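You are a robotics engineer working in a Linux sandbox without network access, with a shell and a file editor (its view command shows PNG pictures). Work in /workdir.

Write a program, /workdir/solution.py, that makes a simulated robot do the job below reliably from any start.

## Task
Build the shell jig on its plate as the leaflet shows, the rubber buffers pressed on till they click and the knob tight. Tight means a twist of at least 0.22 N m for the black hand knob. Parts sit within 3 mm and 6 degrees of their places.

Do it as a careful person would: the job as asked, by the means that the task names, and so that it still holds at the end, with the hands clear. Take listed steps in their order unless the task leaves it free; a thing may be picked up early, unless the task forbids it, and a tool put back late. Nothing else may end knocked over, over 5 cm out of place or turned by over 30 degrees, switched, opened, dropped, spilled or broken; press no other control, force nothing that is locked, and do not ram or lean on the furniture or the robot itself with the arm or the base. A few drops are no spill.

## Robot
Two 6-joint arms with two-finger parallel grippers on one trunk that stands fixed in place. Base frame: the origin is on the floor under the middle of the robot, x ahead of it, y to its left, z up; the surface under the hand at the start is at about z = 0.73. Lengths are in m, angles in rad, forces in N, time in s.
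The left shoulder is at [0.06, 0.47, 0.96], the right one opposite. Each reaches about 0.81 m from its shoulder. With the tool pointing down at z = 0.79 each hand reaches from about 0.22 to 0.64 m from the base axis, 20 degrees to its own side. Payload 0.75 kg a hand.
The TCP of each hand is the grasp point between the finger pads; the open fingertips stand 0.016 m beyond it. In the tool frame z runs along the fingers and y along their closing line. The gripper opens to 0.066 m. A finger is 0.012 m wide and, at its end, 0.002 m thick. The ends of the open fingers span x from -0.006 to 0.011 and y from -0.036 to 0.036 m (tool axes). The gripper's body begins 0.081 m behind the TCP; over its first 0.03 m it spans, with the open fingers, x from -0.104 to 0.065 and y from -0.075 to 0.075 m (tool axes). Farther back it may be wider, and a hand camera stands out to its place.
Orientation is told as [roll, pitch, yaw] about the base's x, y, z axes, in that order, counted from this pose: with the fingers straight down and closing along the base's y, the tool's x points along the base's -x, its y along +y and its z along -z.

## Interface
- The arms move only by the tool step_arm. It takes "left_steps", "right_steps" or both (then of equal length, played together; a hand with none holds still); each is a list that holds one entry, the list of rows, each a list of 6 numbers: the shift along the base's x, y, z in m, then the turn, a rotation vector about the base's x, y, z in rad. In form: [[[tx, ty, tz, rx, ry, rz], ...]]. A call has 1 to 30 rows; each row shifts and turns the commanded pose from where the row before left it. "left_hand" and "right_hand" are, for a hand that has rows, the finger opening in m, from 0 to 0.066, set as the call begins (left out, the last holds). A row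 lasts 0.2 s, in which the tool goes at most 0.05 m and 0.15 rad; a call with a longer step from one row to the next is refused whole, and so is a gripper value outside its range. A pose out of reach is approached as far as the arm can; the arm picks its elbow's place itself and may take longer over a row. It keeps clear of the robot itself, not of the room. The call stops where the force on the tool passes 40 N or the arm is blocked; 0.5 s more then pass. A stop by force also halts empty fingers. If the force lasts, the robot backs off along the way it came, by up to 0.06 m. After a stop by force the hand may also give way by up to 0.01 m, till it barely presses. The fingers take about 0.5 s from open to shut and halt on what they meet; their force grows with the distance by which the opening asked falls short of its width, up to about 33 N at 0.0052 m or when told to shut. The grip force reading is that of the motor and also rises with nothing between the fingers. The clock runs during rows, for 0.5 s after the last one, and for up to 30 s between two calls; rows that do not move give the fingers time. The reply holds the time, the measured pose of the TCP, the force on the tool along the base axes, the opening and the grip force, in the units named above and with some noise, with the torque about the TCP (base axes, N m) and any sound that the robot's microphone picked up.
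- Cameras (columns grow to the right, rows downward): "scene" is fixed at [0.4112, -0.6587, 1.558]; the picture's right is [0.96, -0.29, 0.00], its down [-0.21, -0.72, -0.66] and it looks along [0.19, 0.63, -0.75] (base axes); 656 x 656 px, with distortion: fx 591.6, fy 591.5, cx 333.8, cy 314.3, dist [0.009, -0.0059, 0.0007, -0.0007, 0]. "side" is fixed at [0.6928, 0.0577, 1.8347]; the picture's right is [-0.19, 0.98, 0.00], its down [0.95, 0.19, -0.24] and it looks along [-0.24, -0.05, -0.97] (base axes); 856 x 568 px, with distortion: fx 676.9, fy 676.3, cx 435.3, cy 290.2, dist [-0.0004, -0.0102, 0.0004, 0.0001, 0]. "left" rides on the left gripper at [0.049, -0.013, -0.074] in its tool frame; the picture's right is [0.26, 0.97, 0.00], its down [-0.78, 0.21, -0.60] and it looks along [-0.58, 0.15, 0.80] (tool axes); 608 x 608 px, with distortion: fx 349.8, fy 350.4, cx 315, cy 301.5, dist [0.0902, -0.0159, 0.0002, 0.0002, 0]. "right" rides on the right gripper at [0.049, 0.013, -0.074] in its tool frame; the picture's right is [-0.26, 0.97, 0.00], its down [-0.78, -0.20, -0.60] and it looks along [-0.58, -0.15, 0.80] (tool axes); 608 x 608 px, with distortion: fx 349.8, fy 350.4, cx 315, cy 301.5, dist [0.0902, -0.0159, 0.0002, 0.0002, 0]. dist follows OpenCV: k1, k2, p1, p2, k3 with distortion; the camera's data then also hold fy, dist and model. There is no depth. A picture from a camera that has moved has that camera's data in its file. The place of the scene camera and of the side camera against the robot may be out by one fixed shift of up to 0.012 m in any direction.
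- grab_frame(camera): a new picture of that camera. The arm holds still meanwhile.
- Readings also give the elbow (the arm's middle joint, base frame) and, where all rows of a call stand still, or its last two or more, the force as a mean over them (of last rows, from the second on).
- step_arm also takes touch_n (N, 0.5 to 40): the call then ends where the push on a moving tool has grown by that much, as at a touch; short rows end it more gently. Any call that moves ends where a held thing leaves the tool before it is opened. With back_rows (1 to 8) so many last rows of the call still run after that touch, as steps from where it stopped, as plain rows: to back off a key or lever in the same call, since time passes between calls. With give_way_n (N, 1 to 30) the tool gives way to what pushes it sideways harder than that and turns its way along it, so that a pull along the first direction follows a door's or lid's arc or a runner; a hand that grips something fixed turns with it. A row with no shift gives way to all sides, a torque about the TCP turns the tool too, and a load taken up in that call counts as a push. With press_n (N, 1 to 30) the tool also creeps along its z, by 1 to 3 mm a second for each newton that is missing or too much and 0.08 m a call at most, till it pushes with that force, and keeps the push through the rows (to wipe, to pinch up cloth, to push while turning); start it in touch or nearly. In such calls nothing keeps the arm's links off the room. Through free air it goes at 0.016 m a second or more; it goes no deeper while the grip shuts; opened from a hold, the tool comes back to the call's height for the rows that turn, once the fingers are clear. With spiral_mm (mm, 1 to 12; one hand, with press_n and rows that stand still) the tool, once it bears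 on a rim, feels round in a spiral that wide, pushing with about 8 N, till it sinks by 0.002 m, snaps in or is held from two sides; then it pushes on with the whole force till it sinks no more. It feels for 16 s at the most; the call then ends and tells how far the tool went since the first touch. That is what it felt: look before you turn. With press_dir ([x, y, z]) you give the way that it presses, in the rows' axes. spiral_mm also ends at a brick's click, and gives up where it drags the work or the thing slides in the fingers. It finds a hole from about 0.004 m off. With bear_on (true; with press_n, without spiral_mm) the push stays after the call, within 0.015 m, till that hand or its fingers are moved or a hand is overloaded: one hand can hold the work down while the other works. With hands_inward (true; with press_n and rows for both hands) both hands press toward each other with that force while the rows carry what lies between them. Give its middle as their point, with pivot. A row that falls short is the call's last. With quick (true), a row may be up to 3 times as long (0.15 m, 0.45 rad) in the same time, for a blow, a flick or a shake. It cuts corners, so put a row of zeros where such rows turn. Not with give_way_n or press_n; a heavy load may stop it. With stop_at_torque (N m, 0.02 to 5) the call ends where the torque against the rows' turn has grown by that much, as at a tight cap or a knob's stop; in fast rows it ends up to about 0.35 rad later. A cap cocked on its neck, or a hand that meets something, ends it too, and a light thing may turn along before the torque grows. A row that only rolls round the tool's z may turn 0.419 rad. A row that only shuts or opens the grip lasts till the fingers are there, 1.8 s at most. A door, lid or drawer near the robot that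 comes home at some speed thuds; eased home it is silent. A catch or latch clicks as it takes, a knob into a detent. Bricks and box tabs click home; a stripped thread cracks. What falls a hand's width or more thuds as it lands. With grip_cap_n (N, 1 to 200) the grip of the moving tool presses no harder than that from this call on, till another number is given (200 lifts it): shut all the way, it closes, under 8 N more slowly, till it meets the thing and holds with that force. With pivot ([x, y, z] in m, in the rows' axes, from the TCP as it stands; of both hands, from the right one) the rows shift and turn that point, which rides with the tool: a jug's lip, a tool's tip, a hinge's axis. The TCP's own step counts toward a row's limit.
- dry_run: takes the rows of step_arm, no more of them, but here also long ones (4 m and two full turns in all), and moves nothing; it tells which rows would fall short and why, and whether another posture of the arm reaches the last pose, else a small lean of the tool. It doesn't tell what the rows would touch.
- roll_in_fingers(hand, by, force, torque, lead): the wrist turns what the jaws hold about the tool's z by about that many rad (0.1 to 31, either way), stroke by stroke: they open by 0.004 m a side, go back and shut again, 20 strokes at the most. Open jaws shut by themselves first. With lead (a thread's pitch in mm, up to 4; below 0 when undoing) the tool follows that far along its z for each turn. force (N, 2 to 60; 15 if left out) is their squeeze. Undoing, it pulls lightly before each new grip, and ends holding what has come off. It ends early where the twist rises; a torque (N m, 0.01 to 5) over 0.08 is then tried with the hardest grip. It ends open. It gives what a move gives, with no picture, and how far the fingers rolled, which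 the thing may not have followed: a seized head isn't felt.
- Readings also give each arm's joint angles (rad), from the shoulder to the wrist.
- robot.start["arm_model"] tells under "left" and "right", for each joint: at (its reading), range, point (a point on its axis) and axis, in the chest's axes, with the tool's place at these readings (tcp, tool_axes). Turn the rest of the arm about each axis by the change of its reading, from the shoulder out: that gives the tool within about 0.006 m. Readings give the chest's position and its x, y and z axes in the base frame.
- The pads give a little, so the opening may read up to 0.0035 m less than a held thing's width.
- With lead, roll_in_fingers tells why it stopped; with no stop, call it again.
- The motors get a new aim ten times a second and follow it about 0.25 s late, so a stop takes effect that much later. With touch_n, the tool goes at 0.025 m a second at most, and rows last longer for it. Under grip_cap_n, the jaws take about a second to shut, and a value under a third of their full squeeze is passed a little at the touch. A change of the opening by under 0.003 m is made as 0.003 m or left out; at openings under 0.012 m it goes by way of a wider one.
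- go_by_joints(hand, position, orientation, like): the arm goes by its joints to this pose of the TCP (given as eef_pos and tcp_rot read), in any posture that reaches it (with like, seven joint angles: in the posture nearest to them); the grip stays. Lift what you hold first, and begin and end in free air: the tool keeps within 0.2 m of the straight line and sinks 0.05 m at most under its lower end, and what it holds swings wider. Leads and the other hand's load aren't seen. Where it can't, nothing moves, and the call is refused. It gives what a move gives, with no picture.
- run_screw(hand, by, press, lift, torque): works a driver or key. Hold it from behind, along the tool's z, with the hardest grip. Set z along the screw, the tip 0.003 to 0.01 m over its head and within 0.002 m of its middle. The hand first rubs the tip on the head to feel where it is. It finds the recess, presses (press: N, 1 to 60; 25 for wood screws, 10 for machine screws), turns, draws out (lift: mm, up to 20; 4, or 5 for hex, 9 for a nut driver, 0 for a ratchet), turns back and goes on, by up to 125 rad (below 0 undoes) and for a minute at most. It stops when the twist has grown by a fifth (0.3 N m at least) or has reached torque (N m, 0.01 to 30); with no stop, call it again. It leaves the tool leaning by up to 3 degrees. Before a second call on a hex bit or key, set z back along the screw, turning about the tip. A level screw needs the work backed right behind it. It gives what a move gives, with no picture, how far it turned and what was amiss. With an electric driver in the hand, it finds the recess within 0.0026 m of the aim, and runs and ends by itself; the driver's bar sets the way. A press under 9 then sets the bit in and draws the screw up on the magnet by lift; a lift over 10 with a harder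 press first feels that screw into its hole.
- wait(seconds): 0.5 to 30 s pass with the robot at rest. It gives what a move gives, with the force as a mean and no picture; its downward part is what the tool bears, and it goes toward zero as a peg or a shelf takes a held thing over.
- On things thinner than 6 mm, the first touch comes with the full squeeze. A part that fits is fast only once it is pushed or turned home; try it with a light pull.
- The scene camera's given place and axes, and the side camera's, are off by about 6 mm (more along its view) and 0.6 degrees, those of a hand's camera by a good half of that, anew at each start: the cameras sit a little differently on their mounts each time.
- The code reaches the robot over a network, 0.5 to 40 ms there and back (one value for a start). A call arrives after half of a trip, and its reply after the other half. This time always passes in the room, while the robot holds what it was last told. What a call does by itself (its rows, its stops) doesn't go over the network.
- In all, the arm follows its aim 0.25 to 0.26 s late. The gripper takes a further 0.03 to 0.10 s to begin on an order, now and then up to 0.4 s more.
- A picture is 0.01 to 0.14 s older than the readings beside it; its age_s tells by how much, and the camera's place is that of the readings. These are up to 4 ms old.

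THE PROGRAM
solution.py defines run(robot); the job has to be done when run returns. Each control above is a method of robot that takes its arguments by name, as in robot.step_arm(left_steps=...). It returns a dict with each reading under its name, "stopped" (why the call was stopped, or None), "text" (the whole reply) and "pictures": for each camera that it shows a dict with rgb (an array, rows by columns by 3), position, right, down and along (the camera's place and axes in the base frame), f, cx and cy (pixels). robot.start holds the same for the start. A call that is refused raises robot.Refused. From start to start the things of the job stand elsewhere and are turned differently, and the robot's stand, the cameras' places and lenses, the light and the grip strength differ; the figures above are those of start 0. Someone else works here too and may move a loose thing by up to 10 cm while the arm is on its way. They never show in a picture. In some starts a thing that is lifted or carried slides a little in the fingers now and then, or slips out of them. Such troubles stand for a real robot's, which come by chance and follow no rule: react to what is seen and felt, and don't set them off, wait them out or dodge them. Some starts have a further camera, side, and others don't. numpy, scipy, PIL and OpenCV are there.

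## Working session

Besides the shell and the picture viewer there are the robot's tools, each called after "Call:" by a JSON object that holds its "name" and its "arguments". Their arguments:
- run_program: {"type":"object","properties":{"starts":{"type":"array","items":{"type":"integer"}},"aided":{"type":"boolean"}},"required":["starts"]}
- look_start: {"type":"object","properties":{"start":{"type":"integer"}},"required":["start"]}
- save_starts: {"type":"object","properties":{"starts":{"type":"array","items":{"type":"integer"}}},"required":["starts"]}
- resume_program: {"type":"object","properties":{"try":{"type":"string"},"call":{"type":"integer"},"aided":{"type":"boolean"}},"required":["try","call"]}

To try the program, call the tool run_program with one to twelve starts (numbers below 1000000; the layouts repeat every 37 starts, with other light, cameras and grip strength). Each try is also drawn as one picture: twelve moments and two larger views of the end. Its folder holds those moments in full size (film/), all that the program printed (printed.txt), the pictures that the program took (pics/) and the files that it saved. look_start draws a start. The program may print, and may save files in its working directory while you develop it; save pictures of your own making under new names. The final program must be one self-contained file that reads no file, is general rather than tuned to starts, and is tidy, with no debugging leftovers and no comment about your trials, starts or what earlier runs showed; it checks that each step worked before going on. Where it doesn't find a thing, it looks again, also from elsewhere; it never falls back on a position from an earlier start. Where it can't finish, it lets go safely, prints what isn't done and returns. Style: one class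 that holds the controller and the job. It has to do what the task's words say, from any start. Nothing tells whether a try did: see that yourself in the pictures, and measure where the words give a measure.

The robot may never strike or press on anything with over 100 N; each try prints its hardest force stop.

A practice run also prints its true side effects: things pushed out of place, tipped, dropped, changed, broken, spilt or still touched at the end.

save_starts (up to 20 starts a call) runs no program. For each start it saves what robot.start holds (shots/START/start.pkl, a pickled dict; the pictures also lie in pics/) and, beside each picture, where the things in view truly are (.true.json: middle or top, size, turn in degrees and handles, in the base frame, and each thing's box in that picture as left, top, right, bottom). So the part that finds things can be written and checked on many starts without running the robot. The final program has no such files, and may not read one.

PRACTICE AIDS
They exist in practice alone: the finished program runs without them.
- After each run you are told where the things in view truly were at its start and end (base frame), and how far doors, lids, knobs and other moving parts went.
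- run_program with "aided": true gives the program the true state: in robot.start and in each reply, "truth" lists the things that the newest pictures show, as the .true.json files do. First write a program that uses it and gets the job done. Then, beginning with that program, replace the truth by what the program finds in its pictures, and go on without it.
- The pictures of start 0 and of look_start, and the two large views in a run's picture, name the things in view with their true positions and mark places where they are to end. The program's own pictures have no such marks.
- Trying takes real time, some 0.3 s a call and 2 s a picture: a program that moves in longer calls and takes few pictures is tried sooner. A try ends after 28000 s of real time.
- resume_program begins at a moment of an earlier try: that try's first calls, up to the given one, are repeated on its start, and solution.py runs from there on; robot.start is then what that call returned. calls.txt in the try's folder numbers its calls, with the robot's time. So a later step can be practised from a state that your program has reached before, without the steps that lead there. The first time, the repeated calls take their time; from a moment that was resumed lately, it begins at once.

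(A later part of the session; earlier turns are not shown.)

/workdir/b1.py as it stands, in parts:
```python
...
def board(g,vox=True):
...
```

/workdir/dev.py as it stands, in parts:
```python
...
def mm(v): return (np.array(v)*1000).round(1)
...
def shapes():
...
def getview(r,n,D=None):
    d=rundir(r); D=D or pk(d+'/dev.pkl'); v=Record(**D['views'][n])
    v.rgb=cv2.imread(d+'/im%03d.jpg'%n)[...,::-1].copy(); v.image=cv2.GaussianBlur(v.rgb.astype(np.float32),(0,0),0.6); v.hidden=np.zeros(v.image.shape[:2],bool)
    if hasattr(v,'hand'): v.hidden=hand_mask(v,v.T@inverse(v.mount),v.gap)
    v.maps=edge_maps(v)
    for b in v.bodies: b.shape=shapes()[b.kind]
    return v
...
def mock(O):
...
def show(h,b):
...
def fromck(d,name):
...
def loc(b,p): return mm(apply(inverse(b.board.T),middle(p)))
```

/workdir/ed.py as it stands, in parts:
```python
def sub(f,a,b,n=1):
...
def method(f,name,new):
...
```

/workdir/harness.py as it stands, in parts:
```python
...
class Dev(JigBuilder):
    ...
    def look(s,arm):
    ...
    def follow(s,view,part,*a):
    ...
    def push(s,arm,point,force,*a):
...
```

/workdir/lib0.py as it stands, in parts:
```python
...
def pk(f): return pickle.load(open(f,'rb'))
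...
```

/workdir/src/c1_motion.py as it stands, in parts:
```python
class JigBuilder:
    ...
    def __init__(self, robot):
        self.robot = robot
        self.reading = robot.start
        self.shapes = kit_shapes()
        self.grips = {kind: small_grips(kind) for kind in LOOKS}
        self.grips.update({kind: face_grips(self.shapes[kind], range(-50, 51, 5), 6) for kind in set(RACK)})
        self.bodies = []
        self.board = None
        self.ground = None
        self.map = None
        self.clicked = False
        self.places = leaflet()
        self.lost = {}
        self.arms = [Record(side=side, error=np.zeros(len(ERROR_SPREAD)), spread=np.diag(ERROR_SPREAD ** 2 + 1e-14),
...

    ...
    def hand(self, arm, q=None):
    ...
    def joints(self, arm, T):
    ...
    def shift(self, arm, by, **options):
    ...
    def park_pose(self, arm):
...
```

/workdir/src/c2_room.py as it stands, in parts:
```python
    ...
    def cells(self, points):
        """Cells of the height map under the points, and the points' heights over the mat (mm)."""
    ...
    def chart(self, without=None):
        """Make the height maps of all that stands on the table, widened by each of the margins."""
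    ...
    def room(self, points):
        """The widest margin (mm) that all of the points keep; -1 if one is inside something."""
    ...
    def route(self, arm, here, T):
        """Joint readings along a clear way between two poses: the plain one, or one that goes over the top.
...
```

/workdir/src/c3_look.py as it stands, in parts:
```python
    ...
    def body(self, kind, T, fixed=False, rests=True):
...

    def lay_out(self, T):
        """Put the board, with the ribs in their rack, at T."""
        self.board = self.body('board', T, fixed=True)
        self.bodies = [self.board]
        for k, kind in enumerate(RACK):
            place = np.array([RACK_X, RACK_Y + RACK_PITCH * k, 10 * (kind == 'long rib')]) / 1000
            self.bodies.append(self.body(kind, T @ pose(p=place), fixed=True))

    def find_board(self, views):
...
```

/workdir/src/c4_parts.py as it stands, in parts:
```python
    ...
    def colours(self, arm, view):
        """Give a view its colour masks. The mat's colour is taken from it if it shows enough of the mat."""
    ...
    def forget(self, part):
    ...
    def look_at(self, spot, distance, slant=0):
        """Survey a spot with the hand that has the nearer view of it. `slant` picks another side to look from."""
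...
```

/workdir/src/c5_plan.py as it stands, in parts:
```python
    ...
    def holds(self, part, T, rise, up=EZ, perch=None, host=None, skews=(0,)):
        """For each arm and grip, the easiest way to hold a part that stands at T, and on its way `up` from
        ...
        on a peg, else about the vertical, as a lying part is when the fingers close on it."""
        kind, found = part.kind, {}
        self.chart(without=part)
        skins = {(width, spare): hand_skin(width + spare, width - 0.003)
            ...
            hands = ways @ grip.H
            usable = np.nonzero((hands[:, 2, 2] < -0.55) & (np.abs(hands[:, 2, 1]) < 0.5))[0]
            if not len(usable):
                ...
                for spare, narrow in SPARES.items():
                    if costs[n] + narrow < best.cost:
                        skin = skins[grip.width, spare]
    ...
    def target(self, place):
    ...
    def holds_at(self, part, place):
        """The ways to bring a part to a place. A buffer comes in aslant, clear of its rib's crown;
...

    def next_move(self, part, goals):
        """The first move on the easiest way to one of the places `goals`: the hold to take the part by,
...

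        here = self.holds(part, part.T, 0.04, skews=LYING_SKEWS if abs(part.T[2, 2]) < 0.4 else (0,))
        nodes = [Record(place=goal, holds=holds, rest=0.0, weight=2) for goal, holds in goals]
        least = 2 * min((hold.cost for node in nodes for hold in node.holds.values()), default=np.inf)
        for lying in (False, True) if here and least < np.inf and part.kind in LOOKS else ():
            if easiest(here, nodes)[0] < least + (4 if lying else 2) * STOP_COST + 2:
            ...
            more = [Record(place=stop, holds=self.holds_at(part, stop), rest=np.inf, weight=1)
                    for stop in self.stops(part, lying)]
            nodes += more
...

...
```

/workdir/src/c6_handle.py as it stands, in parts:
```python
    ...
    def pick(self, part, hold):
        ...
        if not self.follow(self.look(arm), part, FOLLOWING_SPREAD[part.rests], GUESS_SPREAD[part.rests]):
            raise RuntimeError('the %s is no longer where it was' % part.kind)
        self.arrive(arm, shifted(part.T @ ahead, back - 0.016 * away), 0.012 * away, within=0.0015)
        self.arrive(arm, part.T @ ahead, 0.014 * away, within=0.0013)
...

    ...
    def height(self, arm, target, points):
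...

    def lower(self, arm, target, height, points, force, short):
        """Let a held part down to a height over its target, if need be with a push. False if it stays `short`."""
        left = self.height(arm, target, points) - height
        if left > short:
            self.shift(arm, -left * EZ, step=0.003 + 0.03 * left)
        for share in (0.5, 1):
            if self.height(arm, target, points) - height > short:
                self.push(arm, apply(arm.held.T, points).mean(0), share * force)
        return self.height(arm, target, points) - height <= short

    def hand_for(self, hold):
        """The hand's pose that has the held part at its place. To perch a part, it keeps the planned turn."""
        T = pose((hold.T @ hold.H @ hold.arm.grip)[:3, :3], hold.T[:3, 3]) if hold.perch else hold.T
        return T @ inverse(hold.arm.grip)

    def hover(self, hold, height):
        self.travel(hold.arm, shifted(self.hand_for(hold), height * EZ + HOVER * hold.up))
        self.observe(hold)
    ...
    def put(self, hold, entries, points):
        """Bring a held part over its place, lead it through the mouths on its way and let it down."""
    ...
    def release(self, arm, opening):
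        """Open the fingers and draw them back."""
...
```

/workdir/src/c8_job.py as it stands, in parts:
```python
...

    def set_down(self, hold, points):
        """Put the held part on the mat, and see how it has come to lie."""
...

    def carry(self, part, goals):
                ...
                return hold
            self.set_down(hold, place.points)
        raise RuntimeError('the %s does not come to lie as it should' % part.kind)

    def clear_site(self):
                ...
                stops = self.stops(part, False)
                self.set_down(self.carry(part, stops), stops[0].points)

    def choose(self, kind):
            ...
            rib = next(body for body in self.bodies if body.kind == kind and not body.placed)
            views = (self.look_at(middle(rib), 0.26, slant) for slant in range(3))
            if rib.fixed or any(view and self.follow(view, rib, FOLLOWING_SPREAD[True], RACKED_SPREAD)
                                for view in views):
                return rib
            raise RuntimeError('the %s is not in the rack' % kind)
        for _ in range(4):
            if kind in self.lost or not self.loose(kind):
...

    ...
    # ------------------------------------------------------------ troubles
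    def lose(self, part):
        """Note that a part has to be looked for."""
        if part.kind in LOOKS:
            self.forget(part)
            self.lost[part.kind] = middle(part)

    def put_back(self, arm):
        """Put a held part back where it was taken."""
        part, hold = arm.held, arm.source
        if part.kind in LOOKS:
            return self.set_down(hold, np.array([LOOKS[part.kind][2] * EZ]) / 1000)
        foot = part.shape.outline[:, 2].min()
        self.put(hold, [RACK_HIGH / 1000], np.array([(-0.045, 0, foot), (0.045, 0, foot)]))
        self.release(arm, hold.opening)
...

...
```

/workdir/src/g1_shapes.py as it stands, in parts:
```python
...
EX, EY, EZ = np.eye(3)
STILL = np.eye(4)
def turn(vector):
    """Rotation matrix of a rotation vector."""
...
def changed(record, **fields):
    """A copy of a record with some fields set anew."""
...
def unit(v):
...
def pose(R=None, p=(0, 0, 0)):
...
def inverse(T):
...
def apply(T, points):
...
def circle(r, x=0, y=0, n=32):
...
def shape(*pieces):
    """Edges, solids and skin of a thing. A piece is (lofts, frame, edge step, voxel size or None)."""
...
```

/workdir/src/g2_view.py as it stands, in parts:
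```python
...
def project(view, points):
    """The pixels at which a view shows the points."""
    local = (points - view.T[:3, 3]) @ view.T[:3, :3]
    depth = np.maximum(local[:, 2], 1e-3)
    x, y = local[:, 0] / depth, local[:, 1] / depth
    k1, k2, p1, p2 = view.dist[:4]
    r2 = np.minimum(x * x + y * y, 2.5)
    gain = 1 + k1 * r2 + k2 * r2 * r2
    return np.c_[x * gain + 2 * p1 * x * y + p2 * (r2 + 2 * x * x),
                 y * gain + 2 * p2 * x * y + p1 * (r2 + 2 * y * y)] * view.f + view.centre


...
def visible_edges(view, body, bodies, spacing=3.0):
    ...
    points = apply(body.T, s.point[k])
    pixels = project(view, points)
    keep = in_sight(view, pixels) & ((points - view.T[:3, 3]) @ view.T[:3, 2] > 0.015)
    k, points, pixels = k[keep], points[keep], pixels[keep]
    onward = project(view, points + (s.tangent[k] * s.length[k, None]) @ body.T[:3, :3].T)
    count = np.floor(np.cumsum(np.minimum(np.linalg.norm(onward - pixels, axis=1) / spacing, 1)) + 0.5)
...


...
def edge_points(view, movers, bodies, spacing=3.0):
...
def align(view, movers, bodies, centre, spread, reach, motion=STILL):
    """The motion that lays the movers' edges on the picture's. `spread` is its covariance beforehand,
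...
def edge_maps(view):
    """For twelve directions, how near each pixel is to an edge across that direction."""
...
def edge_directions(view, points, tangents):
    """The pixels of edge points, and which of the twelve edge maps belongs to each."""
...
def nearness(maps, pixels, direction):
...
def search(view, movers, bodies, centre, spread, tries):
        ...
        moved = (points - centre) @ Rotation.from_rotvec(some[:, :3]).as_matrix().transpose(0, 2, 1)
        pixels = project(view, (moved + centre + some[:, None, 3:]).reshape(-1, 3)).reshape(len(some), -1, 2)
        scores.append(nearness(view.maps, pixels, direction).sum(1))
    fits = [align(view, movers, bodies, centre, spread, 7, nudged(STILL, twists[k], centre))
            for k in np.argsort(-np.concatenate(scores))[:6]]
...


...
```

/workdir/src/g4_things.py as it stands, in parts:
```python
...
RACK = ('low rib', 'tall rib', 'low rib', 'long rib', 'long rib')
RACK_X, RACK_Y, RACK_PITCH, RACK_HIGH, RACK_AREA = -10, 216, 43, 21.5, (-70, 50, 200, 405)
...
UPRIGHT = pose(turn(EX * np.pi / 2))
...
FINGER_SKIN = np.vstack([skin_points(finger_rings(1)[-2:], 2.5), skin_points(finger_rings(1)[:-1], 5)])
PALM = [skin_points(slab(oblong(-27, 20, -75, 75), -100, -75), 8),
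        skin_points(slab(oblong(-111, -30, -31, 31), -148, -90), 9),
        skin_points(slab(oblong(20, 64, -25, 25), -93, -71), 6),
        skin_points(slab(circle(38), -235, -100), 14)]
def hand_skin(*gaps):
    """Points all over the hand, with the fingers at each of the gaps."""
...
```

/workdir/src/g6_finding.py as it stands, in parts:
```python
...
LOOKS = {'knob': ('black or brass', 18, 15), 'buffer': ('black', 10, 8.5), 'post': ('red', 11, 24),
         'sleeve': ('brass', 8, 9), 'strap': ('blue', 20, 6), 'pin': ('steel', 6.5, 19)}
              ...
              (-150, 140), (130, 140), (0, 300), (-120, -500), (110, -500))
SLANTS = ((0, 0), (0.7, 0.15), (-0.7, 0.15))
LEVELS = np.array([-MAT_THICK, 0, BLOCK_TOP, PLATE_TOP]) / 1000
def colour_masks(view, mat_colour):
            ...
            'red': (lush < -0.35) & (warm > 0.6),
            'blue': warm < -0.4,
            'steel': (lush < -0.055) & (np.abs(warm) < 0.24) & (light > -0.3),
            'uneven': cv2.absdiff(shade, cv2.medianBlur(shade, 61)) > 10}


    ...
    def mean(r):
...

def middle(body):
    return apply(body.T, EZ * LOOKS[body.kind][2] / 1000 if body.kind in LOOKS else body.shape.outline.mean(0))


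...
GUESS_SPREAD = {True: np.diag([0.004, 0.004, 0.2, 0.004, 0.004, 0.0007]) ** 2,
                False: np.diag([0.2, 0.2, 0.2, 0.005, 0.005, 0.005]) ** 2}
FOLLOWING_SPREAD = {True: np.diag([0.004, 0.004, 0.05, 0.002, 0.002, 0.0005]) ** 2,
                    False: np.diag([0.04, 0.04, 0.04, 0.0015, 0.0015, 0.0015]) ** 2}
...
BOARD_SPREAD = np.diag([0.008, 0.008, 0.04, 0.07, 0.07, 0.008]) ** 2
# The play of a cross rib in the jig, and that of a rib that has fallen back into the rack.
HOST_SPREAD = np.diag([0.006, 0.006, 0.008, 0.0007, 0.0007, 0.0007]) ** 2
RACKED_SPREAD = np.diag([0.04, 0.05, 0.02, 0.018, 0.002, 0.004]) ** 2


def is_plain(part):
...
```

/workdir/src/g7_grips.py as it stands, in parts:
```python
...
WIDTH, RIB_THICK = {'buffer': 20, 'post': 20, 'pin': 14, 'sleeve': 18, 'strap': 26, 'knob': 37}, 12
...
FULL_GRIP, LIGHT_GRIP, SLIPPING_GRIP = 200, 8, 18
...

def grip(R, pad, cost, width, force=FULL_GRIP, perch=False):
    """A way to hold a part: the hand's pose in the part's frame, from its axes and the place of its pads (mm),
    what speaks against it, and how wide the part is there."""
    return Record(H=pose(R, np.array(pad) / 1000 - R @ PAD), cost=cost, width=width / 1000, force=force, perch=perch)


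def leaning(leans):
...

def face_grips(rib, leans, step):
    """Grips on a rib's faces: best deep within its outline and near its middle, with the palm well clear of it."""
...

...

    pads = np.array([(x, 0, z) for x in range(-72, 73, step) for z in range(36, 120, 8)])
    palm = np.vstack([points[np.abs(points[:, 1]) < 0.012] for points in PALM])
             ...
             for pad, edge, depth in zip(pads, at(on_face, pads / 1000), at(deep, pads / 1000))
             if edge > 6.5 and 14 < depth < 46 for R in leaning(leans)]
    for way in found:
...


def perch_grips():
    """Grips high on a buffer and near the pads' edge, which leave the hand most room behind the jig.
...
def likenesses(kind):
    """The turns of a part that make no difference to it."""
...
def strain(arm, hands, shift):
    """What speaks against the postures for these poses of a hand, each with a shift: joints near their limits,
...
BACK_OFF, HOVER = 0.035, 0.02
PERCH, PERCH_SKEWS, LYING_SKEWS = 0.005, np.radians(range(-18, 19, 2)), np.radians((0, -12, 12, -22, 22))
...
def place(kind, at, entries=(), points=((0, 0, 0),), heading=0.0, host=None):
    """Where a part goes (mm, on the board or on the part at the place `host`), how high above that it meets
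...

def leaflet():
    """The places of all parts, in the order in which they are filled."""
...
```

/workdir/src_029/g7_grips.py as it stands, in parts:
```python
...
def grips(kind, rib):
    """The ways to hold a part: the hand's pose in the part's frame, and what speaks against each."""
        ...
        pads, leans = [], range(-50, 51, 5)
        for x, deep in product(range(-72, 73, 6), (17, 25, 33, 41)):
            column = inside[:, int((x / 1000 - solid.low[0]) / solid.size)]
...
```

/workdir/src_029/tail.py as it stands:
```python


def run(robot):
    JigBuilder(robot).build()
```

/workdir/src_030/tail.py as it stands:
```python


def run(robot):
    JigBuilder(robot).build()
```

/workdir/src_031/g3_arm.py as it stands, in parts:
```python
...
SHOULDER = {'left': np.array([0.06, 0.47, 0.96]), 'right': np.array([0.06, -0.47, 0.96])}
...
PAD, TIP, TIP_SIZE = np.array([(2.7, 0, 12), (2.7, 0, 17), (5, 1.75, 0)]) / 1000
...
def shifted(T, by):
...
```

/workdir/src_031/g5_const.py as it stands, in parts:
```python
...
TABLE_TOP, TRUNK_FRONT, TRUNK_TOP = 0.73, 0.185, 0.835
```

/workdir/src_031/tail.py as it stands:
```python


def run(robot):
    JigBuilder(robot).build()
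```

View /workdir/v/a.png

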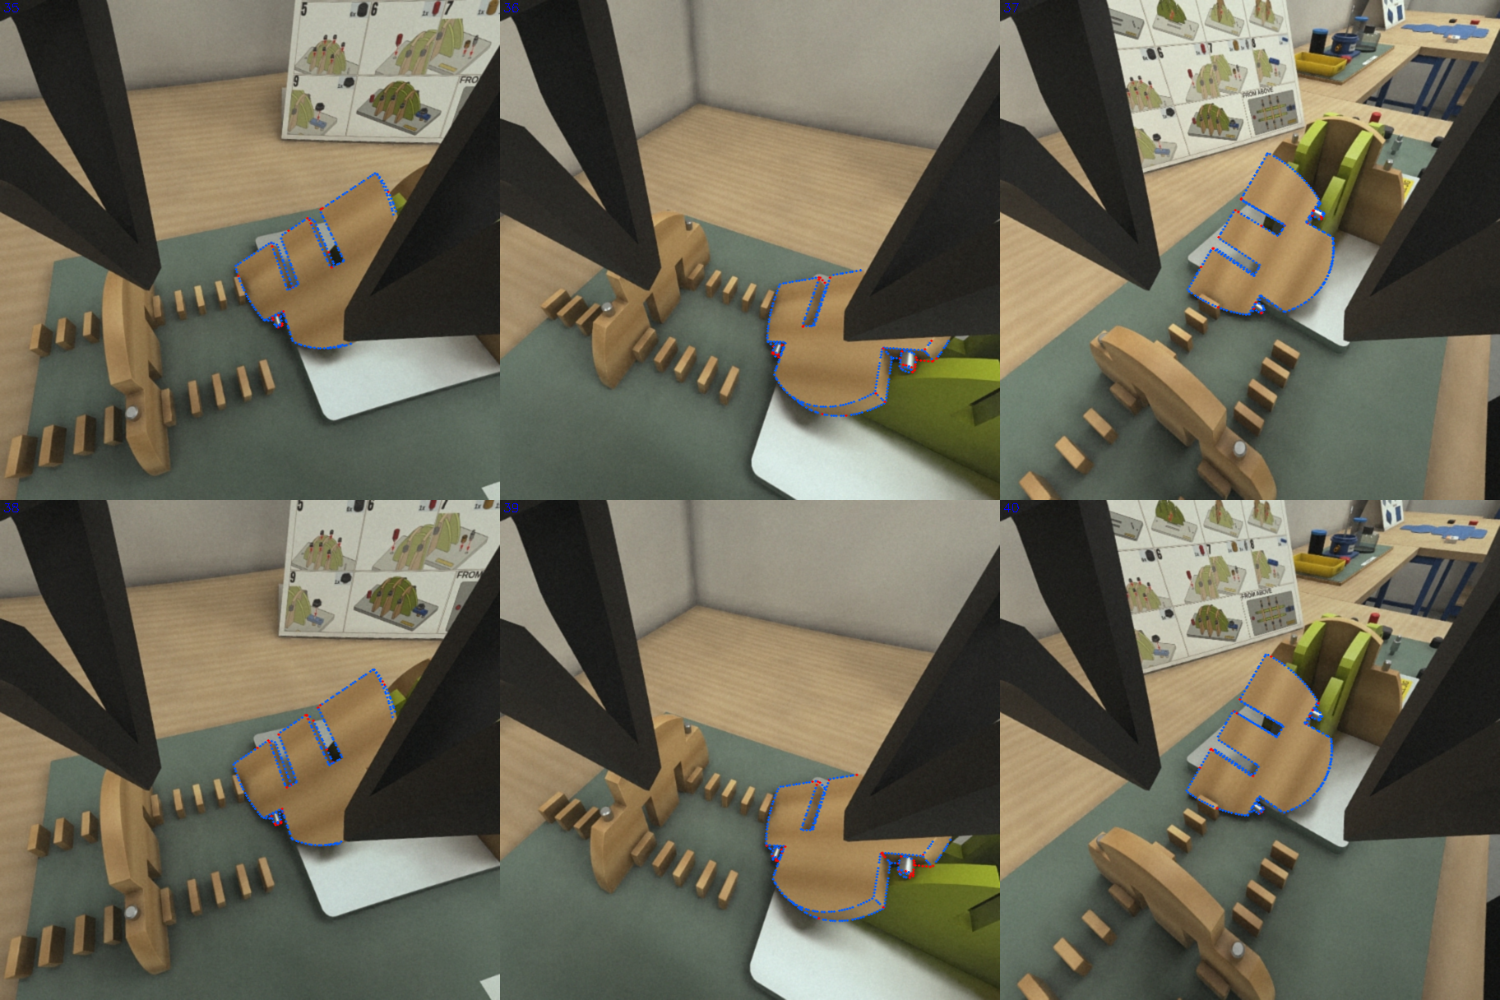

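```bash
cd /workdir && rm -rf src_032 && cp -r src src_032 && cat > p12.py <<'E'
from ed import *
# finding
sub('g6',"""            'blue': warm < -0.4,
""","""            'blue': warm < -0.4,
            'lime': (lush > 0.2) & (warm > 0.3),
            'wood': (np.abs(lush + 0.12) < 0.23) & (warm > 0.35),
""")
sub('g2','''    pixels = project(view, points)
    along = project(view, points + 1e-4 * tangents) - pixels
    return pixels, np.round(np.arctan2(along[:, 0], -along[:, 1]) * 12 / np.pi).astype(int) % 12
''','''    pixels = project(view, points)
    along = project(view, points + 1e-4 * tangents) - pixels
    return pixels, np.round(np.arctan2(along[..., 0], -along[..., 1]) * 12 / np.pi).astype(int) % 12
''')
sub('g2',"""    depth = np.maximum(local[:, 2], 1e-3)
    x, y = local[:, 0] / depth, local[:, 1] / depth
""","""    depth = np.maximum(local[..., 2], 1e-3)
    x, y = local[..., 0] / depth, local[..., 1] / depth
""")
sub('g2',"""    return np.c_[x * gain + 2 * p1 * x * y + p2 * (r2 + 2 * x * x),
                 y * gain + 2 * p2 * x * y + p1 * (r2 + 2 * y * y)] * view.f + view.centre
""","""    return np.stack([x * gain + 2 * p1 * x * y + p2 * (r2 + 2 * x * x),
                     y * gain + 2 * p2 * x * y + p1 * (r2 + 2 * y * y)], -1) * view.f + view.centre
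""")
sub('g2',"""        pixels = project(view, (moved + centre + some[:, None, 3:]).reshape(-1, 3)).reshape(len(some), -1, 2)
        scores.append(nearness(view.maps, pixels, direction).sum(1))
""","""        scores.append(nearness(view.maps, project(view, moved + centre + some[:, None, 3:]), direction).sum(1))
""")
sub('g6','def middle(body):','''def ways_to_have_fallen(view, rib, known, spot):
    """Likely poses of a rib that lies anyhow near a spot. Guesses climb by ever smaller random steps toward edges
    that have its colour on their inner side and are not those of the `known` bodies. The worst guesses drop out."""
    explained = np.zeros(view.hidden.shape, np.uint8)
    explained[tuple(project(view, edge_points(view, known, known)[0]).astype(int).T[::-1])] = 1
    hidden = view.hidden | (cv2.dilate(explained, np.ones((7, 7), np.uint8)) > 0)
    coarse = changed(view, image=view.image[::3, ::3], hidden=hidden[::3, ::3], f=view.f / 3, centre=view.centre / 3)
    maps = edge_maps(coarse)
    colour = np.pad(view.masks['lime' if rib.kind == 'long rib' else 'wood'][::3, ::3], 1)[None]
    s, centre = rib.shape, rib.shape.outline.mean(0)
    k = np.nonzero((s.point[:, 1] < -0.0059) & (np.abs(s.tangent[:, 1]) < 0.1))[0][::6]

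    def merits(R, p):
        rim, tangents, outward = (v[k] @ R.transpose(0, 2, 1) for v in (s.point - centre, s.tangent, s.one + s.two + EY))
        rim += p[:, None]
        edges = nearness(maps, *edge_directions(coarse, rim, tangents))
        inside = nearness(colour, project(coarse, rim - 0.005 * outward), 0)
        facing = (R[:, :, 1] * unit(p - view.T[:3, 3])).sum(1).clip(0, 0.6)
        return facing * ((edges + 0.2) * inside).mean(1) - 5 * np.maximum(TABLE_TOP - rim[..., 2].min(1), 0)

    random = np.random.default_rng(0)
    R = Rotation.from_quat(random.normal(size=(4000, 4))).as_matrix()
    p = np.r_[spot[:2], TABLE_TOP + 0.08] + random.uniform(-1, 1, (len(R), 3)) * (0.12, 0.12, 0.07)
    best = merits(R, p)
    for size in np.geomspace(1, 0.08, 100):
        steps = size * random.normal(size=(len(p), 6)) * (random.random((len(p), 6)) < 0.5)
        tried = Rotation.from_rotvec(0.35 * steps[:, :3]).as_matrix() @ R, p + 0.025 * steps[:, 3:]
        merit = merits(*tried)
        better = merit > best
        R[better], p[better], best[better] = tried[0][better], tried[1][better], merit[better]
        keep = np.argsort(-best)[:max(int(0.96 * len(p)), 30)]
        R, p, best = R[keep], p[keep], best[keep]
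    return [pose(axes, at - axes @ centre) for axes, at in zip(R, p)]


def middle(body):''')
sub('g6',"""# The play of a cross rib in the jig, and that of a rib that has fallen back into the rack.
""","""# The play of a cross rib in the jig, that of a rib that has slid back into the rack, and that of a fallen one.
""")
sub('g6',"0.018, 0.002, 0.004]) ** 2\n","0.018, 0.002, 0.004]) ** 2\nFALLEN_SPREAD = np.diag([0.1, 0.1, 0.1, 0.01, 0.01, 0.01]) ** 2\n")
method('c4','find_rib','''
    def find_rib(self, rib):
        """Find a rib that has left its slot or the hand: back in the rack, or else anywhere around the place where
        it was lost. Such a find has to hold in a second view."""
        spots = [middle(rib), self.lost.pop(rib.kind, middle(rib))]
        spots += [apply(self.board.T, (x / 1000, y / 1000, 0)) for x, y in RIB_SPOTS]
        for slant, spot in product(range(3), spots):
            view = self.look_at(np.r_[spot[:2], TABLE_TOP + 0.06], 0.3, slant)
            if view is None:
                continue
            if spot is spots[0] and self.follow(view, rib, FOLLOWING_SPREAD[False], RACKED_SPREAD):
                return rib
            others = [body for body in self.bodies if body is not rib]
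            finds = []
            for T in ways_to_have_fallen(view, rib, others, spot):
                guess = changed(rib, T=T)
                fit = align(view, [guess], others + [guess], middle(guess), FALLEN_SPREAD, 10)
                guess.T = fit.motion @ T
                if fit.score > 0.5 and all(np.linalg.norm(middle(guess) - middle(other)) > 0.025
                                           for other in others if other.kind in RACK):
                    finds.append((fit.score ** 2 * fit.count, guess.T))
            if finds:
                rib.T, rib.rests = max(finds, key=lambda find: find[0])[1], False
                view = self.look_at(middle(rib), 0.24, slant + 1)
                if view and self.follow(view, rib, FOLLOWING_SPREAD[False], GUESS_SPREAD[False]):
                    return rib
        raise RuntimeError('the %s is not to be found' % rib.kind)
''')
sub('g6',"SLANTS = ","RIB_SPOTS = ((0, 130), (0, 320), (0, -60), (-130, 220), (130, 220), (-130, 0), (130, 0))\nSLANTS = ")
# grips
sub('g7','''def grip(R, pad, cost, width, force=FULL_GRIP, perch=False):
    """A way to hold a part: the hand's pose in the part's frame, from its axes and the place of its pads (mm),
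    what speaks against it, and how wide the part is there."""
    return Record(H=pose(R, np.array(pad) / 1000 - R @ PAD), cost=cost, width=width / 1000, force=force, perch=perch)
''','''def grip(R, pad, cost, width, force=FULL_GRIP, perch=False, spare=12):
    """A way to hold a part: the hand's pose in the part's frame, from its axes and the place of its pads (mm),
    what speaks against it, how wide the part is there, and how much wider the fingers may be opened."""
    return Record(H=pose(R, np.array(pad) / 1000 - R @ PAD), cost=cost, width=width / 1000, force=force, perch=perch,
                  spare=spare / 1000)
''')
sub('g7','def perch_grips():','''def slot_grips(kind):
    """Grips for a rib that lies on its face: with the fingers in two of its slots."""
    pads, width = (((-31, -3, 80), (31, -3, 80)), 49.4) if kind == 'long rib' else (((0, -3, 32), (0, -3, 22)), 35)
    return [grip(turn(EZ * np.pi / 2) @ R, pad, 5, width, spare=7)
            for pad in pads for R in leaning((54, 72, 90, 108, 126))]


def perch_grips():''')
sub('c1',"""        self.grips.update({kind: face_grips(self.shapes[kind], range(-50, 51, 5), 6) for kind in set(RACK)})
""","""        self.grips.update({kind: face_grips(self.shapes[kind]) + slot_grips(kind) for kind in set(RACK)})
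""")
sub('g7','def face_grips(rib, leans, step):','def face_grips(rib):')
sub('g7','range(-72, 73, step)','range(-72, 73, 6)')
sub('g7','14 < depth < 46 for R in leaning(leans)]','14 < depth < 46 for R in leaning(range(-50, 51, 5))]')
sub('c5',"if costs[n] + narrow < best.cost:","if spare <= grip.spare and costs[n] + narrow < best.cost:")
sub('c5',"(np.abs(hands[:, 2, 1]) < 0.5))[0]","(np.abs(hands[:, 2, 1]) < slope))[0]")
sub('c5',"kind, found = part.kind, {}\n","kind, found, slope = part.kind, {}, 0.5 if part.kind in LOOKS else 0.8\n")
sub('c5','''    def next_move(self''','''    def rib_stops(self, rib, lying):
        """Places where a fallen rib can be put down: the rack's outer slots, or for each way that it may be turned
        the handiest level spot."""
        self.chart(without=rib)
        if not lying:
            slots = [rack_place(rib, k) for k in (0, len(RACK) - 1)]
            return [slot for slot in slots if self.room(apply(self.target(slot), [0.03 * EZ])) > 0]
        stops, centre = [], rib.shape.outline.mean(0)
        spots = sorted(product(range(-160, 61, 20), range(-100, 501, 20)), key=lambda spot: abs(
            np.linalg.norm((apply(self.board.T, np.r_[spot, 0] / 1000) - SHOULDER['left'])[:2]) - 0.42))
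        for k in range(12):
            R = turn(EZ * k * np.pi / 6) @ UPRIGHT[:3, :3]
            outline = (rib.shape.outline - centre) @ R.T * (1, 1, 0)
            for spot in spots:
                i, j, _ = self.cells(apply(self.board.T, outline + np.r_[spot, 0] / 1000))
                level = self.map[i, j, 0].max()
                borne = outline[self.map[i, j, 0] > level - 0.5, :2] @ circle(1).T
                if level < RACK_HIGH + 1 and self.map[i, j, 4].max() < level + 4 and borne.max(0).min() > 0.015:
                    at = np.r_[spot, level + RIB_THICK / 2] - R @ centre * 1000
                    stops.append(place(rib.kind, at, points=[centre * 1000]))
                    stops[-1].T[:3, :3] = R
                    break
        return stops

    def next_move(self''')
sub('c5',"least < np.inf and part.kind in LOOKS else ():","least < np.inf and not part.fixed else ():")
sub('c5',"for stop in self.stops(part, lying)]","for stop in (self.stops if part.kind in LOOKS else self.rib_stops)(part, lying)]")
sub('c5',"skews=LYING_SKEWS if abs(part.T[2, 2]) < 0.4 else (0,))","skews=LYING_SKEWS if rolls else (0,))")
sub('c5',"        here = self.holds(part, part.T","        rolls = part.kind in LOOKS and abs(part.T[2, 2]) < 0.4\n        here = self.holds(part, part.T")
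sub('g7','def leaflet():','''def rack_place(rib, slot):
    foot = 1000 * rib.shape.outline[:, 2].min()
    return place(rib.kind, (RACK_X, RACK_Y + RACK_PITCH * slot, -foot), [RACK_HIGH], ((-45, 0, foot), (45, 0, foot)))


def leaflet():''')
method('c3','lay_out','''
    def lay_out(self, T):
        """Put the board, with the ribs in their rack, at T."""
        self.board = self.body('board', T, fixed=True)
        self.bodies = [self.board] + [self.body(kind, STILL, fixed=True) for kind in RACK]
        for slot, rib in enumerate(self.bodies[1:]):
            rib.T = self.target(rack_place(rib, slot))
''')
# job
method('c8','set_down','''
    def set_down(self, hold, stop):
        """Put the held part down at a stop, and see how it has come to lie."""
        part = hold.arm.held
        self.put(hold, stop.entries, stop.points)
        self.release(hold.arm, hold.opening)
        part.T, part.rests = shifted(hold.T, (part.T - hold.T)[:3, 3] * (1, 1, 0)), not len(stop.entries)
        if not self.follow(self.look(hold.arm), part, FOLLOWING_SPREAD[part.rests], GUESS_SPREAD[part.rests]):
            raise RuntimeError('the %s did not stay where it was put' % part.kind)
''')
sub('c8',"self.set_down(hold, place.points)","self.set_down(hold, place)")
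sub('c8',"stops[0].points)","stops[0])")
sub('c8',"""            views = (self.look_at(middle(rib), 0.26, slant) for slant in range(3))
            if rib.fixed or any(view and self.follow(view, rib, FOLLOWING_SPREAD[True], RACKED_SPREAD)
                                for view in views):
                return rib
            raise RuntimeError('the %s is not in the rack' % kind)
""","""            return rib if rib.fixed else self.find_rib(rib)
""")
method('c8','lose','''
    def lose(self, part):
        """Note that a part has to be looked for."""
        self.lost[part.kind] = middle(part)
        if part.kind in LOOKS:
            self.forget(part)
''')
method('c8','put_back','''
    def put_back(self, arm):
        """Put a held part back where it was taken."""
        part = arm.held
        stop = place(part.kind, (0, 0, 0), points=[LOOKS[part.kind][2] * EZ]) if part.kind in LOOKS else rack_place(part, 0)
        self.set_down(arm.source, stop)
''')
sub('c6',"""            raise RuntimeError('the %s is no longer where it was' % part.kind)
""","""            part.fixed = False
            raise RuntimeError('the %s is no longer where it was' % part.kind)
""")
method('c6','lower','''
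    def lower(self, arm, target, height, points, force, short):
        """Let a held part down to a height over its target: in short steps as long as it follows them,
        then if need be with a push. False if it stays `short` of that."""
        left = self.height(arm, target, points) - height
        steps = int(np.ceil(left / 0.02)) if left > short else 0
        for k in reversed(range(steps)):
            step = left / (k + 1)
            self.shift(arm, -step * EZ, step=0.003 + 0.03 * step)
            before, left = left, self.height(arm, target, points) - height
            if before - left < 0.5 * step:
                break
        for share in (0.5, 1):
            if self.height(arm, target, points) - height > short:
                self.push(arm, apply(arm.held.T, points).mean(0), share * force)
        return self.height(arm, target, points) - height <= short
''')
E
python3 p12.py && python3 lint.py | grep -v "'self'"; cat > t.py <<'E'
from dev import *
d='runs/029_start172'; D=pk(d+'/dev.pkl')
b=fromck('029_start172','p2'); B=mock((0.5,0.03)); b.grips=B.grips
rib=[x for x in b.bodies if x.kind=='low rib'][0]
for n in (35,36,37):
    v=getview(d,n,D); b.colours(b.left,v); others=[x for x in b.bodies if x is not rib]
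    t=time.time(); F=[]
    for T in ways_to_have_fallen(v,rib,others,apply(b.board.T,(0,0.15,0))):
        r=changed(rib,T=T); f=align(v,[r],others+[r],middle(r),FALLEN_SPREAD,10); r.T=f.motion@T; r.score=f.score; r.count=f.count; F.append(r)
    r=max(F,key=lambda r:r.score**2*r.count); print(n,'%.1f'%(time.time()-t),np.round([x.score for x in F],1),loc(b,r))
rib.T=r.T; rib.fixed=False; rib.rests=False; print(rib.T.round(2))
t=time.time(); H=b.holds(rib,rib.T,0.04); print(len(H),time.time()-t)
for k,h in sorted(H.items(),key=lambda x:x[1].cost)[:8]: print(k,show(h,b))
pl=b.places[3]; goals=[(pl,b.holds_at(rib,pl))]
for _ in range(3):
    t=time.time(); take,place_,hold=b.next_move(rib,goals); print('%.0fs'%(time.time()-t),show(take,b),'\n ->',mm(place_.T[:3,3]),place_.T[:3,2].round(2),show(hold,b))
    if place_ is pl: break
    rib.T=hold.T
E
python3 t.py
```

```text
long 705 121 rim, tangents, outward = (v[k] @ R.transpose(0, 2, 1) for v in (s.poin
long 2031 124 stop = place(part.kind, (0, 0, 0), points=[LOOKS[part.kind][2] * EZ]) 
no doc: ['__init__']
2084 lines
35 7.2 [0.4 0.3 0.4 0.7 0.3 0.7 0.3 0.7 0.3 0.7 0.3 0.3 0.7 0.3 0.4 0.3 0.3 0.4 0.7 0.4 0.2 0.7 0.7 0.2 0.2 0.4 0.2 0.2 0.2 0.2 0.2 0.2 0.2 0.2 0.2 0.2 0.2 0.2 0.2 0.2 0.2 0.2 0.2 0.3 0.2 0.2 0.5 0.5 0.2
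 0.2 0.3 0.2 0.2 0.2 0.2 0.2] [  9. 139.  58.]
36 7.0 [0.7 0.7 0.7 0.7 0.2 0.2 0.2 0.2 0.2 0.2 0.2 0.2 0.3 0.2 0.2 0.2 0.4 0.2 0.2 0.2 0.2 0.2 0.2 0.2 0.2 0.2 0.2 0.2 0.2 0.1 0.2 0.2 0.1 0.2 0.2 0.3 0.2 0.2 0.2 0.2 0.2 0.2 0.2 0.2 0.1 0.2 0.2 0.3 0.2
 0.2 0.2 0.2 0.1 0.2 0.1 0.1] [  9.2 139.5  58.8]
37 4.0 [0.7 0.7 0.7 0.7 0.7 0.7 0.7 0.7 0.7 0.7 0.7 0.7 0.6 0.7 0.7 0.7 0.7 0.6 0.6 0.6 0.7 0.7 0.6 0.6 0.7 0.7 0.6 0.4 0.7 0.7 0.4 0.7 0.6 0.7 0.7 0.6 0.7 0.7 0.7 0.5 0.6 0.7 0.6 0.2 0.2 0.2 0.3 0.2 0.2
 0.7 0.7 0.2 0.7 0.3 0.4 0.3] [  8.8 139.8  59.4]
[[ 0.12  0.05 -0.99  0.48]
 [ 0.7  -0.71  0.04  0.18]
 [-0.7  -0.7  -0.12  0.81]
 [ 0.    0.    0.    1.  ]]
5 0.12496066093444824
('left', 2666) left cost 10.7 pad [ 0. -3. 22.] lean 45 skew -45 cam over heading -15 open 42 q [-0.32  0.73  1.51 -0.95  1.12  0.36]
('left', 2656) left cost 10.7 pad [ 0. -3. 32.] lean 45 skew -45 cam over heading -15 open 42 q [-0.33  0.71  1.56 -0.96  1.1   0.38]
('left', 2664) left cost 11.1 pad [ 0. -3. 22.] lean 45 skew -45 cam under heading -3 open 42 q [-0.35  0.58  1.83 -1.26  0.75  0.64]
('left', 2658) left cost 11.2 pad [ 0. -3. 32.] lean 50 skew -45 cam over heading -29 open 42 q [-0.33  0.92  1.18 -0.83  1.51  0.22]
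('left', 2668) left cost 11.5 pad [ 0. -3. 22.] lean 50 skew -45 cam over heading -29 open 42 q [-0.33  0.95  1.11 -0.82  1.54  0.2 ]Traceback (most recent call last):
  File "/workdir/t.py", line 16, in <module>
    t=time.time(); take,place_,hold=b.next_move(rib,goals); print('%.0fs'%(time.time()-t),show(take,b),'\n ->',mm(place_.T[:3,3]),place_.T[:3,2].round(2),show(hold,b))
                                    ~~~~~~~~~~~^^^^^^^^^^^
  File "<string>", line 1619, in next_move
RuntimeError: there is no way to get at the low rib
```

```bash
cd /workdir && cat > t.py <<'E'
from dev import *
b=fromck('029_start172','p2'); B=mock((0.5,0.03)); b.grips=B.grips
rib=[x for x in b.bodies if x.kind=='low rib'][0]
R=Rotation.from_matrix([[ 0.12,0.05,-0.99],[0.7,-0.71,0.04],[-0.7,-0.7,-0.12]]).as_matrix(); rib.T=pose(R); rib.T=shifted(rib.T,apply(b.board.T,(0.009,0.1395,0.059))-middle(rib)); rib.fixed=False
print(b.board.T[:3,3],len(b.grips['low rib']))
H=b.holds(rib,rib.T,0.04); print(sorted(H))
for lying in (False,True):
    t=time.time(); S=b.rib_stops(rib,lying); print('stops',len(S),time.time()-t)
    for s in S:
        t=time.time(); H=b.holds_at(rib,s); K=[k for k in H if b.grips['low rib'][k[1]].width>0.02]
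        print(mm(apply(s.T,rib.shape.outline.mean(0))),s.T[:3,2].round(2),len(H),[(k[1]%100,round(H[k].cost,1)) for k in K],'%.1f'%(time.time()-t))
s=rack_place(rib,4); T=b.target(s); b.chart(without=rib)
for k,g in enumerate(b.grips['low rib']):
    if g.width>0.02 and g.H[2,2]<-0.5:
        for like in likenesses('low rib'):
            h=T@like@g.H; print(k,h[:3,2].round(2),h[2,0].round(2),b.joints(b.left,h).round(2),strain(b.left,[h],0*EZ),b.room(apply(h,hand_skin(0.042))),b.room(apply(h,FINGER_SKIN+0.021*EY)),[b.room(apply(h,p)) for p in PALM])
E
python3 t.py
```

```text
[0.41968308 0.04175775 0.742     ] 2669
[('left', 2656), ('left', 2658), ('left', 2664), ('left', 2666), ('left', 2668)]
stops 2 0.09919166564941406
[-10.  216.1  51.2] [0. 0. 1.] 2551 [] 7.1
[-10.  388.1  51.2] [0. 0. 1.] 1733 [] 4.9
stops 12 0.25430917739868164
[ 60. 480.  -6.] [ 0. -1.  0.] 8 [(50, np.float64(9.1)), (51, np.float64(8.4)), (52, np.float64(8.6)), (53, np.float64(7.6)), (60, np.float64(9.1)), (61, np.float64(8.4)), (62, np.float64(8.6)), (63, np.float64(7.6))] 0.2
[ 60. 480.  -6.] [ 0.5  -0.87  0.  ] 10 [(49, np.float64(8.3)), (50, np.float64(8.9)), (51, np.float64(8.1)), (52, np.float64(8.6)), (53, np.float64(7.5)), (59, np.float64(8.3)), (60, np.float64(8.9)), (61, np.float64(8.1)), (62, np.float64(8.6)), (63, np.float64(7.5))] 0.2
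[ 60. 480.  -6.] [ 0.87 -0.5   0.  ] 15 [(49, np.float64(8.5)), (50, np.float64(10.6)), (51, np.float64(7.9)), (52, np.float64(9.7)), (53, np.float64(7.4)), (54, np.float64(7.9)), (55, np.float64(9.9)), (56, np.float64(10.2)), (59, np.float64(8.3)), (60, np.float64(10.5)), (61, np.float64(7.9)), (62, np.float64(9.7)), (63, np.float64(7.4)), (64, np.float64(8.0)), (65, np.float64(10.0))] 0.2
[ 60. 500.  -6.] [ 1. -0.  0.] 5 [(51, np.float64(7.7)), (53, np.float64(7.2)), (59, np.float64(8.5)), (61, np.float64(7.7)), (63, np.float64(7.3))] 0.1
[-140.  240.    6.] [0.87 0.5  0.  ] 6 [(52, np.float64(9.5)), (53, np.float64(9.0)), (54, np.float64(9.2)), (62, np.float64(9.6)), (63, np.float64(9.1)), (64, np.float64(9.2))] 0.1
[ 60. 500.  -6.] [0.5  0.87 0.  ] 12 [(52, np.float64(8.6)), (53, np.float64(7.4)), (54, np.float64(7.8)), (55, np.float64(9.0)), (56, np.float64(9.0)), (57, np.float64(9.6)), (62, np.float64(8.6)), (63, np.float64(7.5)), (64, np.float64(7.8)), (65, np.float64(9.0)), (66, np.float64(9.0)), (67, np.float64(9.6))] 0.1
[ 60. 480.  -6.] [0. 1. 0.] 10 [(52, np.float64(8.6)), (53, np.float64(7.6)), (54, np.float64(7.6)), (55, np.float64(8.6)), (57, np.float64(9.0)), (62, np.float64(8.6)), (63, np.float64(7.6)), (64, np.float64(7.6)), (65, np.float64(8.6)), (67, np.float64(9.0))] 0.1
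[ 60. 500.  -6.] [-0.5   0.87  0.  ] 14 [(52, np.float64(8.6)), (53, np.float64(7.7)), (54, np.float64(7.4)), (55, np.float64(8.5)), (56, np.float64(8.0)), (57, np.float64(8.9)), (58, np.float64(8.4)), (62, np.float64(8.6)), (63, np.float64(7.7)), (64, np.float64(7.4)), (65, np.float64(8.5)), (66, np.float64(8.0)), (67, np.float64(9.0)), (68, np.float64(8.4))] 0.1
[-160.  180.    6.] [-0.87  0.5   0.  ] 4 [(53, np.float64(9.7)), (54, np.float64(7.7)), (63, np.float64(9.7)), (64, np.float64(7.6))] 0.1
[-160.   60.    6.] [-1.  0.  0.] 7 [(52, np.float64(9.9)), (53, np.float64(7.7)), (55, np.float64(8.5)), (62, np.float64(8.5)), (63, np.float64(7.6)), (52, np.float64(12.1)), (62, np.float64(11.0))] 0.1
[ 60. 480.  -6.] [-0.87 -0.5   0.  ] 11 [(50, np.float64(11.5)), (51, np.float64(10.3)), (52, np.float64(9.8)), (53, np.float64(8.9)), (54, np.float64(7.1)), (56, np.float64(8.0)), (60, np.float64(11.5)), (61, np.float64(10.1)), (62, np.float64(9.6)), (63, np.float64(8.9)), (64, np.float64(7.1))] 0.1
[ 60. 480.  -6.] [-0.5  -0.87  0.  ] 9 [(50, np.float64(9.5)), (51, np.float64(8.7)), (52, np.float64(8.6)), (53, np.float64(7.7)), (59, np.float64(14.3)), (60, np.float64(9.4)), (61, np.float64(8.7)), (62, np.float64(8.6)), (63, np.float64(7.7))] 0.1
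2649 [ 0.01  0.81 -0.59] -0.81 [-0.55  0.71  1.82  0.73  1.32 -2.65] [2.82873775] -1 0 [-1, 8, -1, -1]
2649 [-0.01 -0.81 -0.59] -0.81 [ 0.35  0.64  2.01 -1.03  1.16  2.61] [2.83437167] -1 8 [16, 16, 16, -1]
2650 [ 0.01  0.81 -0.59] 0.81 [-0.56  0.73  1.81  0.73  1.32  0.47] [1.45096356] -1 0 [-1, -1, 1, -1]
2650 [-0.01 -0.81 -0.59] 0.81 [ 0.36  0.66  1.99 -1.02  1.16 -0.52] [1.780914] -1 8 [16, 12, 16, -1]
2659 [ 0.01  0.81 -0.59] -0.81 [-0.55  0.74  1.81  0.73  1.31 -2.67] [2.92381825] -1 0 [-1, 1, -1, -1]
2659 [-0.01 -0.81 -0.59] -0.81 [ 0.35  0.67  2.   -1.04  1.15  2.63] [2.96833506] -1 3 [16, 16, 16, -1]
2660 [ 0.01  0.81 -0.59] 0.81 [-0.56  0.76  1.8   0.73  1.31  0.46] [1.4402672] -1 0 [-1, -1, 1, -1]
2660 [-0.01 -0.81 -0.59] 0.81 [ 0.36  0.69  1.99 -1.03  1.15 -0.5 ] [1.76606986] -1 3 [16, 3, 16, -1]
```

```bash
cd /workdir && python3 - <<'E'
from ed import *
sub('c5',"for k in (0, len(RACK) - 1)]","for k in range(len(RACK))]")
sub('c5',"the rack's outer slots, or","the rack's free slots, or")
sub('g6',"""        rim, tangents, outward = (v[k] @ R.transpose(0, 2, 1) for v in (s.point - centre, s.tangent, s.one + s.two + EY))
""","""        rim, tangents, outward = (vectors @ R.transpose(0, 2, 1) for vectors in face)
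""")
sub('g6',"< 0.1))[0][::6]\n","< 0.1))[0][::6]\n    face = s.point[k] - centre, s.tangent[k], s.one[k] + s.two[k] + EY\n")
sub('c8',"""        stop = place(part.kind, (0, 0, 0), points=[LOOKS[part.kind][2] * EZ]) if part.kind in LOOKS else rack_place(part, 0)
        self.set_down(arm.source, stop)
""","""        if part.kind in LOOKS:
            self.set_down(arm.source, place(part.kind, (0, 0, 0), points=[LOOKS[part.kind][2] * EZ]))
        else:
            self.set_down(arm.source, rack_place(part, 0))
""")
E
cat > t.py <<'E'
from dev import *
b=fromck('029_start172','p2'); B=mock((0.5,0.03)); b.grips=B.grips
rib=[x for x in b.bodies if x.kind=='low rib'][0]
R=Rotation.from_matrix([[ 0.12,0.05,-0.99],[0.7,-0.71,0.04],[-0.7,-0.7,-0.12]]).as_matrix(); rib.T=pose(R); rib.T=shifted(rib.T,apply(b.board.T,(0.009,0.1395,0.059))-middle(rib)); rib.fixed=False
pl=b.places[3]; goals=[(pl,b.holds_at(rib,pl))]
for _ in range(4):
    t=time.time(); take,place_,hold=b.next_move(rib,goals); print('%.0fs'%(time.time()-t),show(take,b),'\n ->',mm(place_.T[:3,3]),place_.T[:3,2].round(2),show(hold,b))
    a=take.arm; a.held=rib; a.grip=inverse(take.H); a.gap=take.width; a.load=0.1; a.q=b.joints(a,shifted(take.T@take.H,0.03*EZ)); b.chart()
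    for ar in b.arms:
        if ar is not a: ar.q=b.joints(ar,b.park_pose(ar))
    end=shifted(hold.T@hold.H,(max(place_.entries,default=0)+HOVER)*EZ)
    r=b.route(a,b.hand(a),end); print('route',r and len(r)); a.held=None
    if place_ is pl: break
    rib.T=hold.T
E
python3 t.py
```

```text
31s left cost 11.1 pad [ 0. -3. 22.] lean 45 skew -45 cam under heading -3 open 42 q [-0.35  0.58  1.83 -1.26  0.75  0.64] 
 -> [ 15.7 505.6  -6.1] [ 0.87 -0.5   0.  ] left cost 8.0 pad [ 0. -3. 22.] lean 0 skew 0 cam under heading 150 open 42 q [ 0.17  0.55  1.92 -0.05  0.66 -2.49]
route 45
17s left cost 8.5 pad [ 0. -3. 32.] lean 36 skew -0 cam over heading -30 open 42 q [-0.01  0.92  1.31  0.24  1.47  0.36] 
 -> [-10. 345.   0.] [0. 0. 1.] left cost 9.8 pad [ 0. -3. 32.] lean 54 skew 0 cam under heading -90 open 42 q [ 0.24  0.62  2.06 -1.13  1.1   2.61]
route 33
4s left cost 4.6 pad [42.  0. 36.] lean 30 skew 0 cam over heading -0 open 19 q [-0.17  0.8   1.35 -0.14  1.49 -0.18] 
 -> [  0.  -62.   14.7] [0. 0. 1.] left cost 4.6 pad [42.  0. 36.] lean 30 skew 0 cam over heading 180 open 24 q [-1.16  0.88  1.14  0.54  0.98  1.63]
route 40
```

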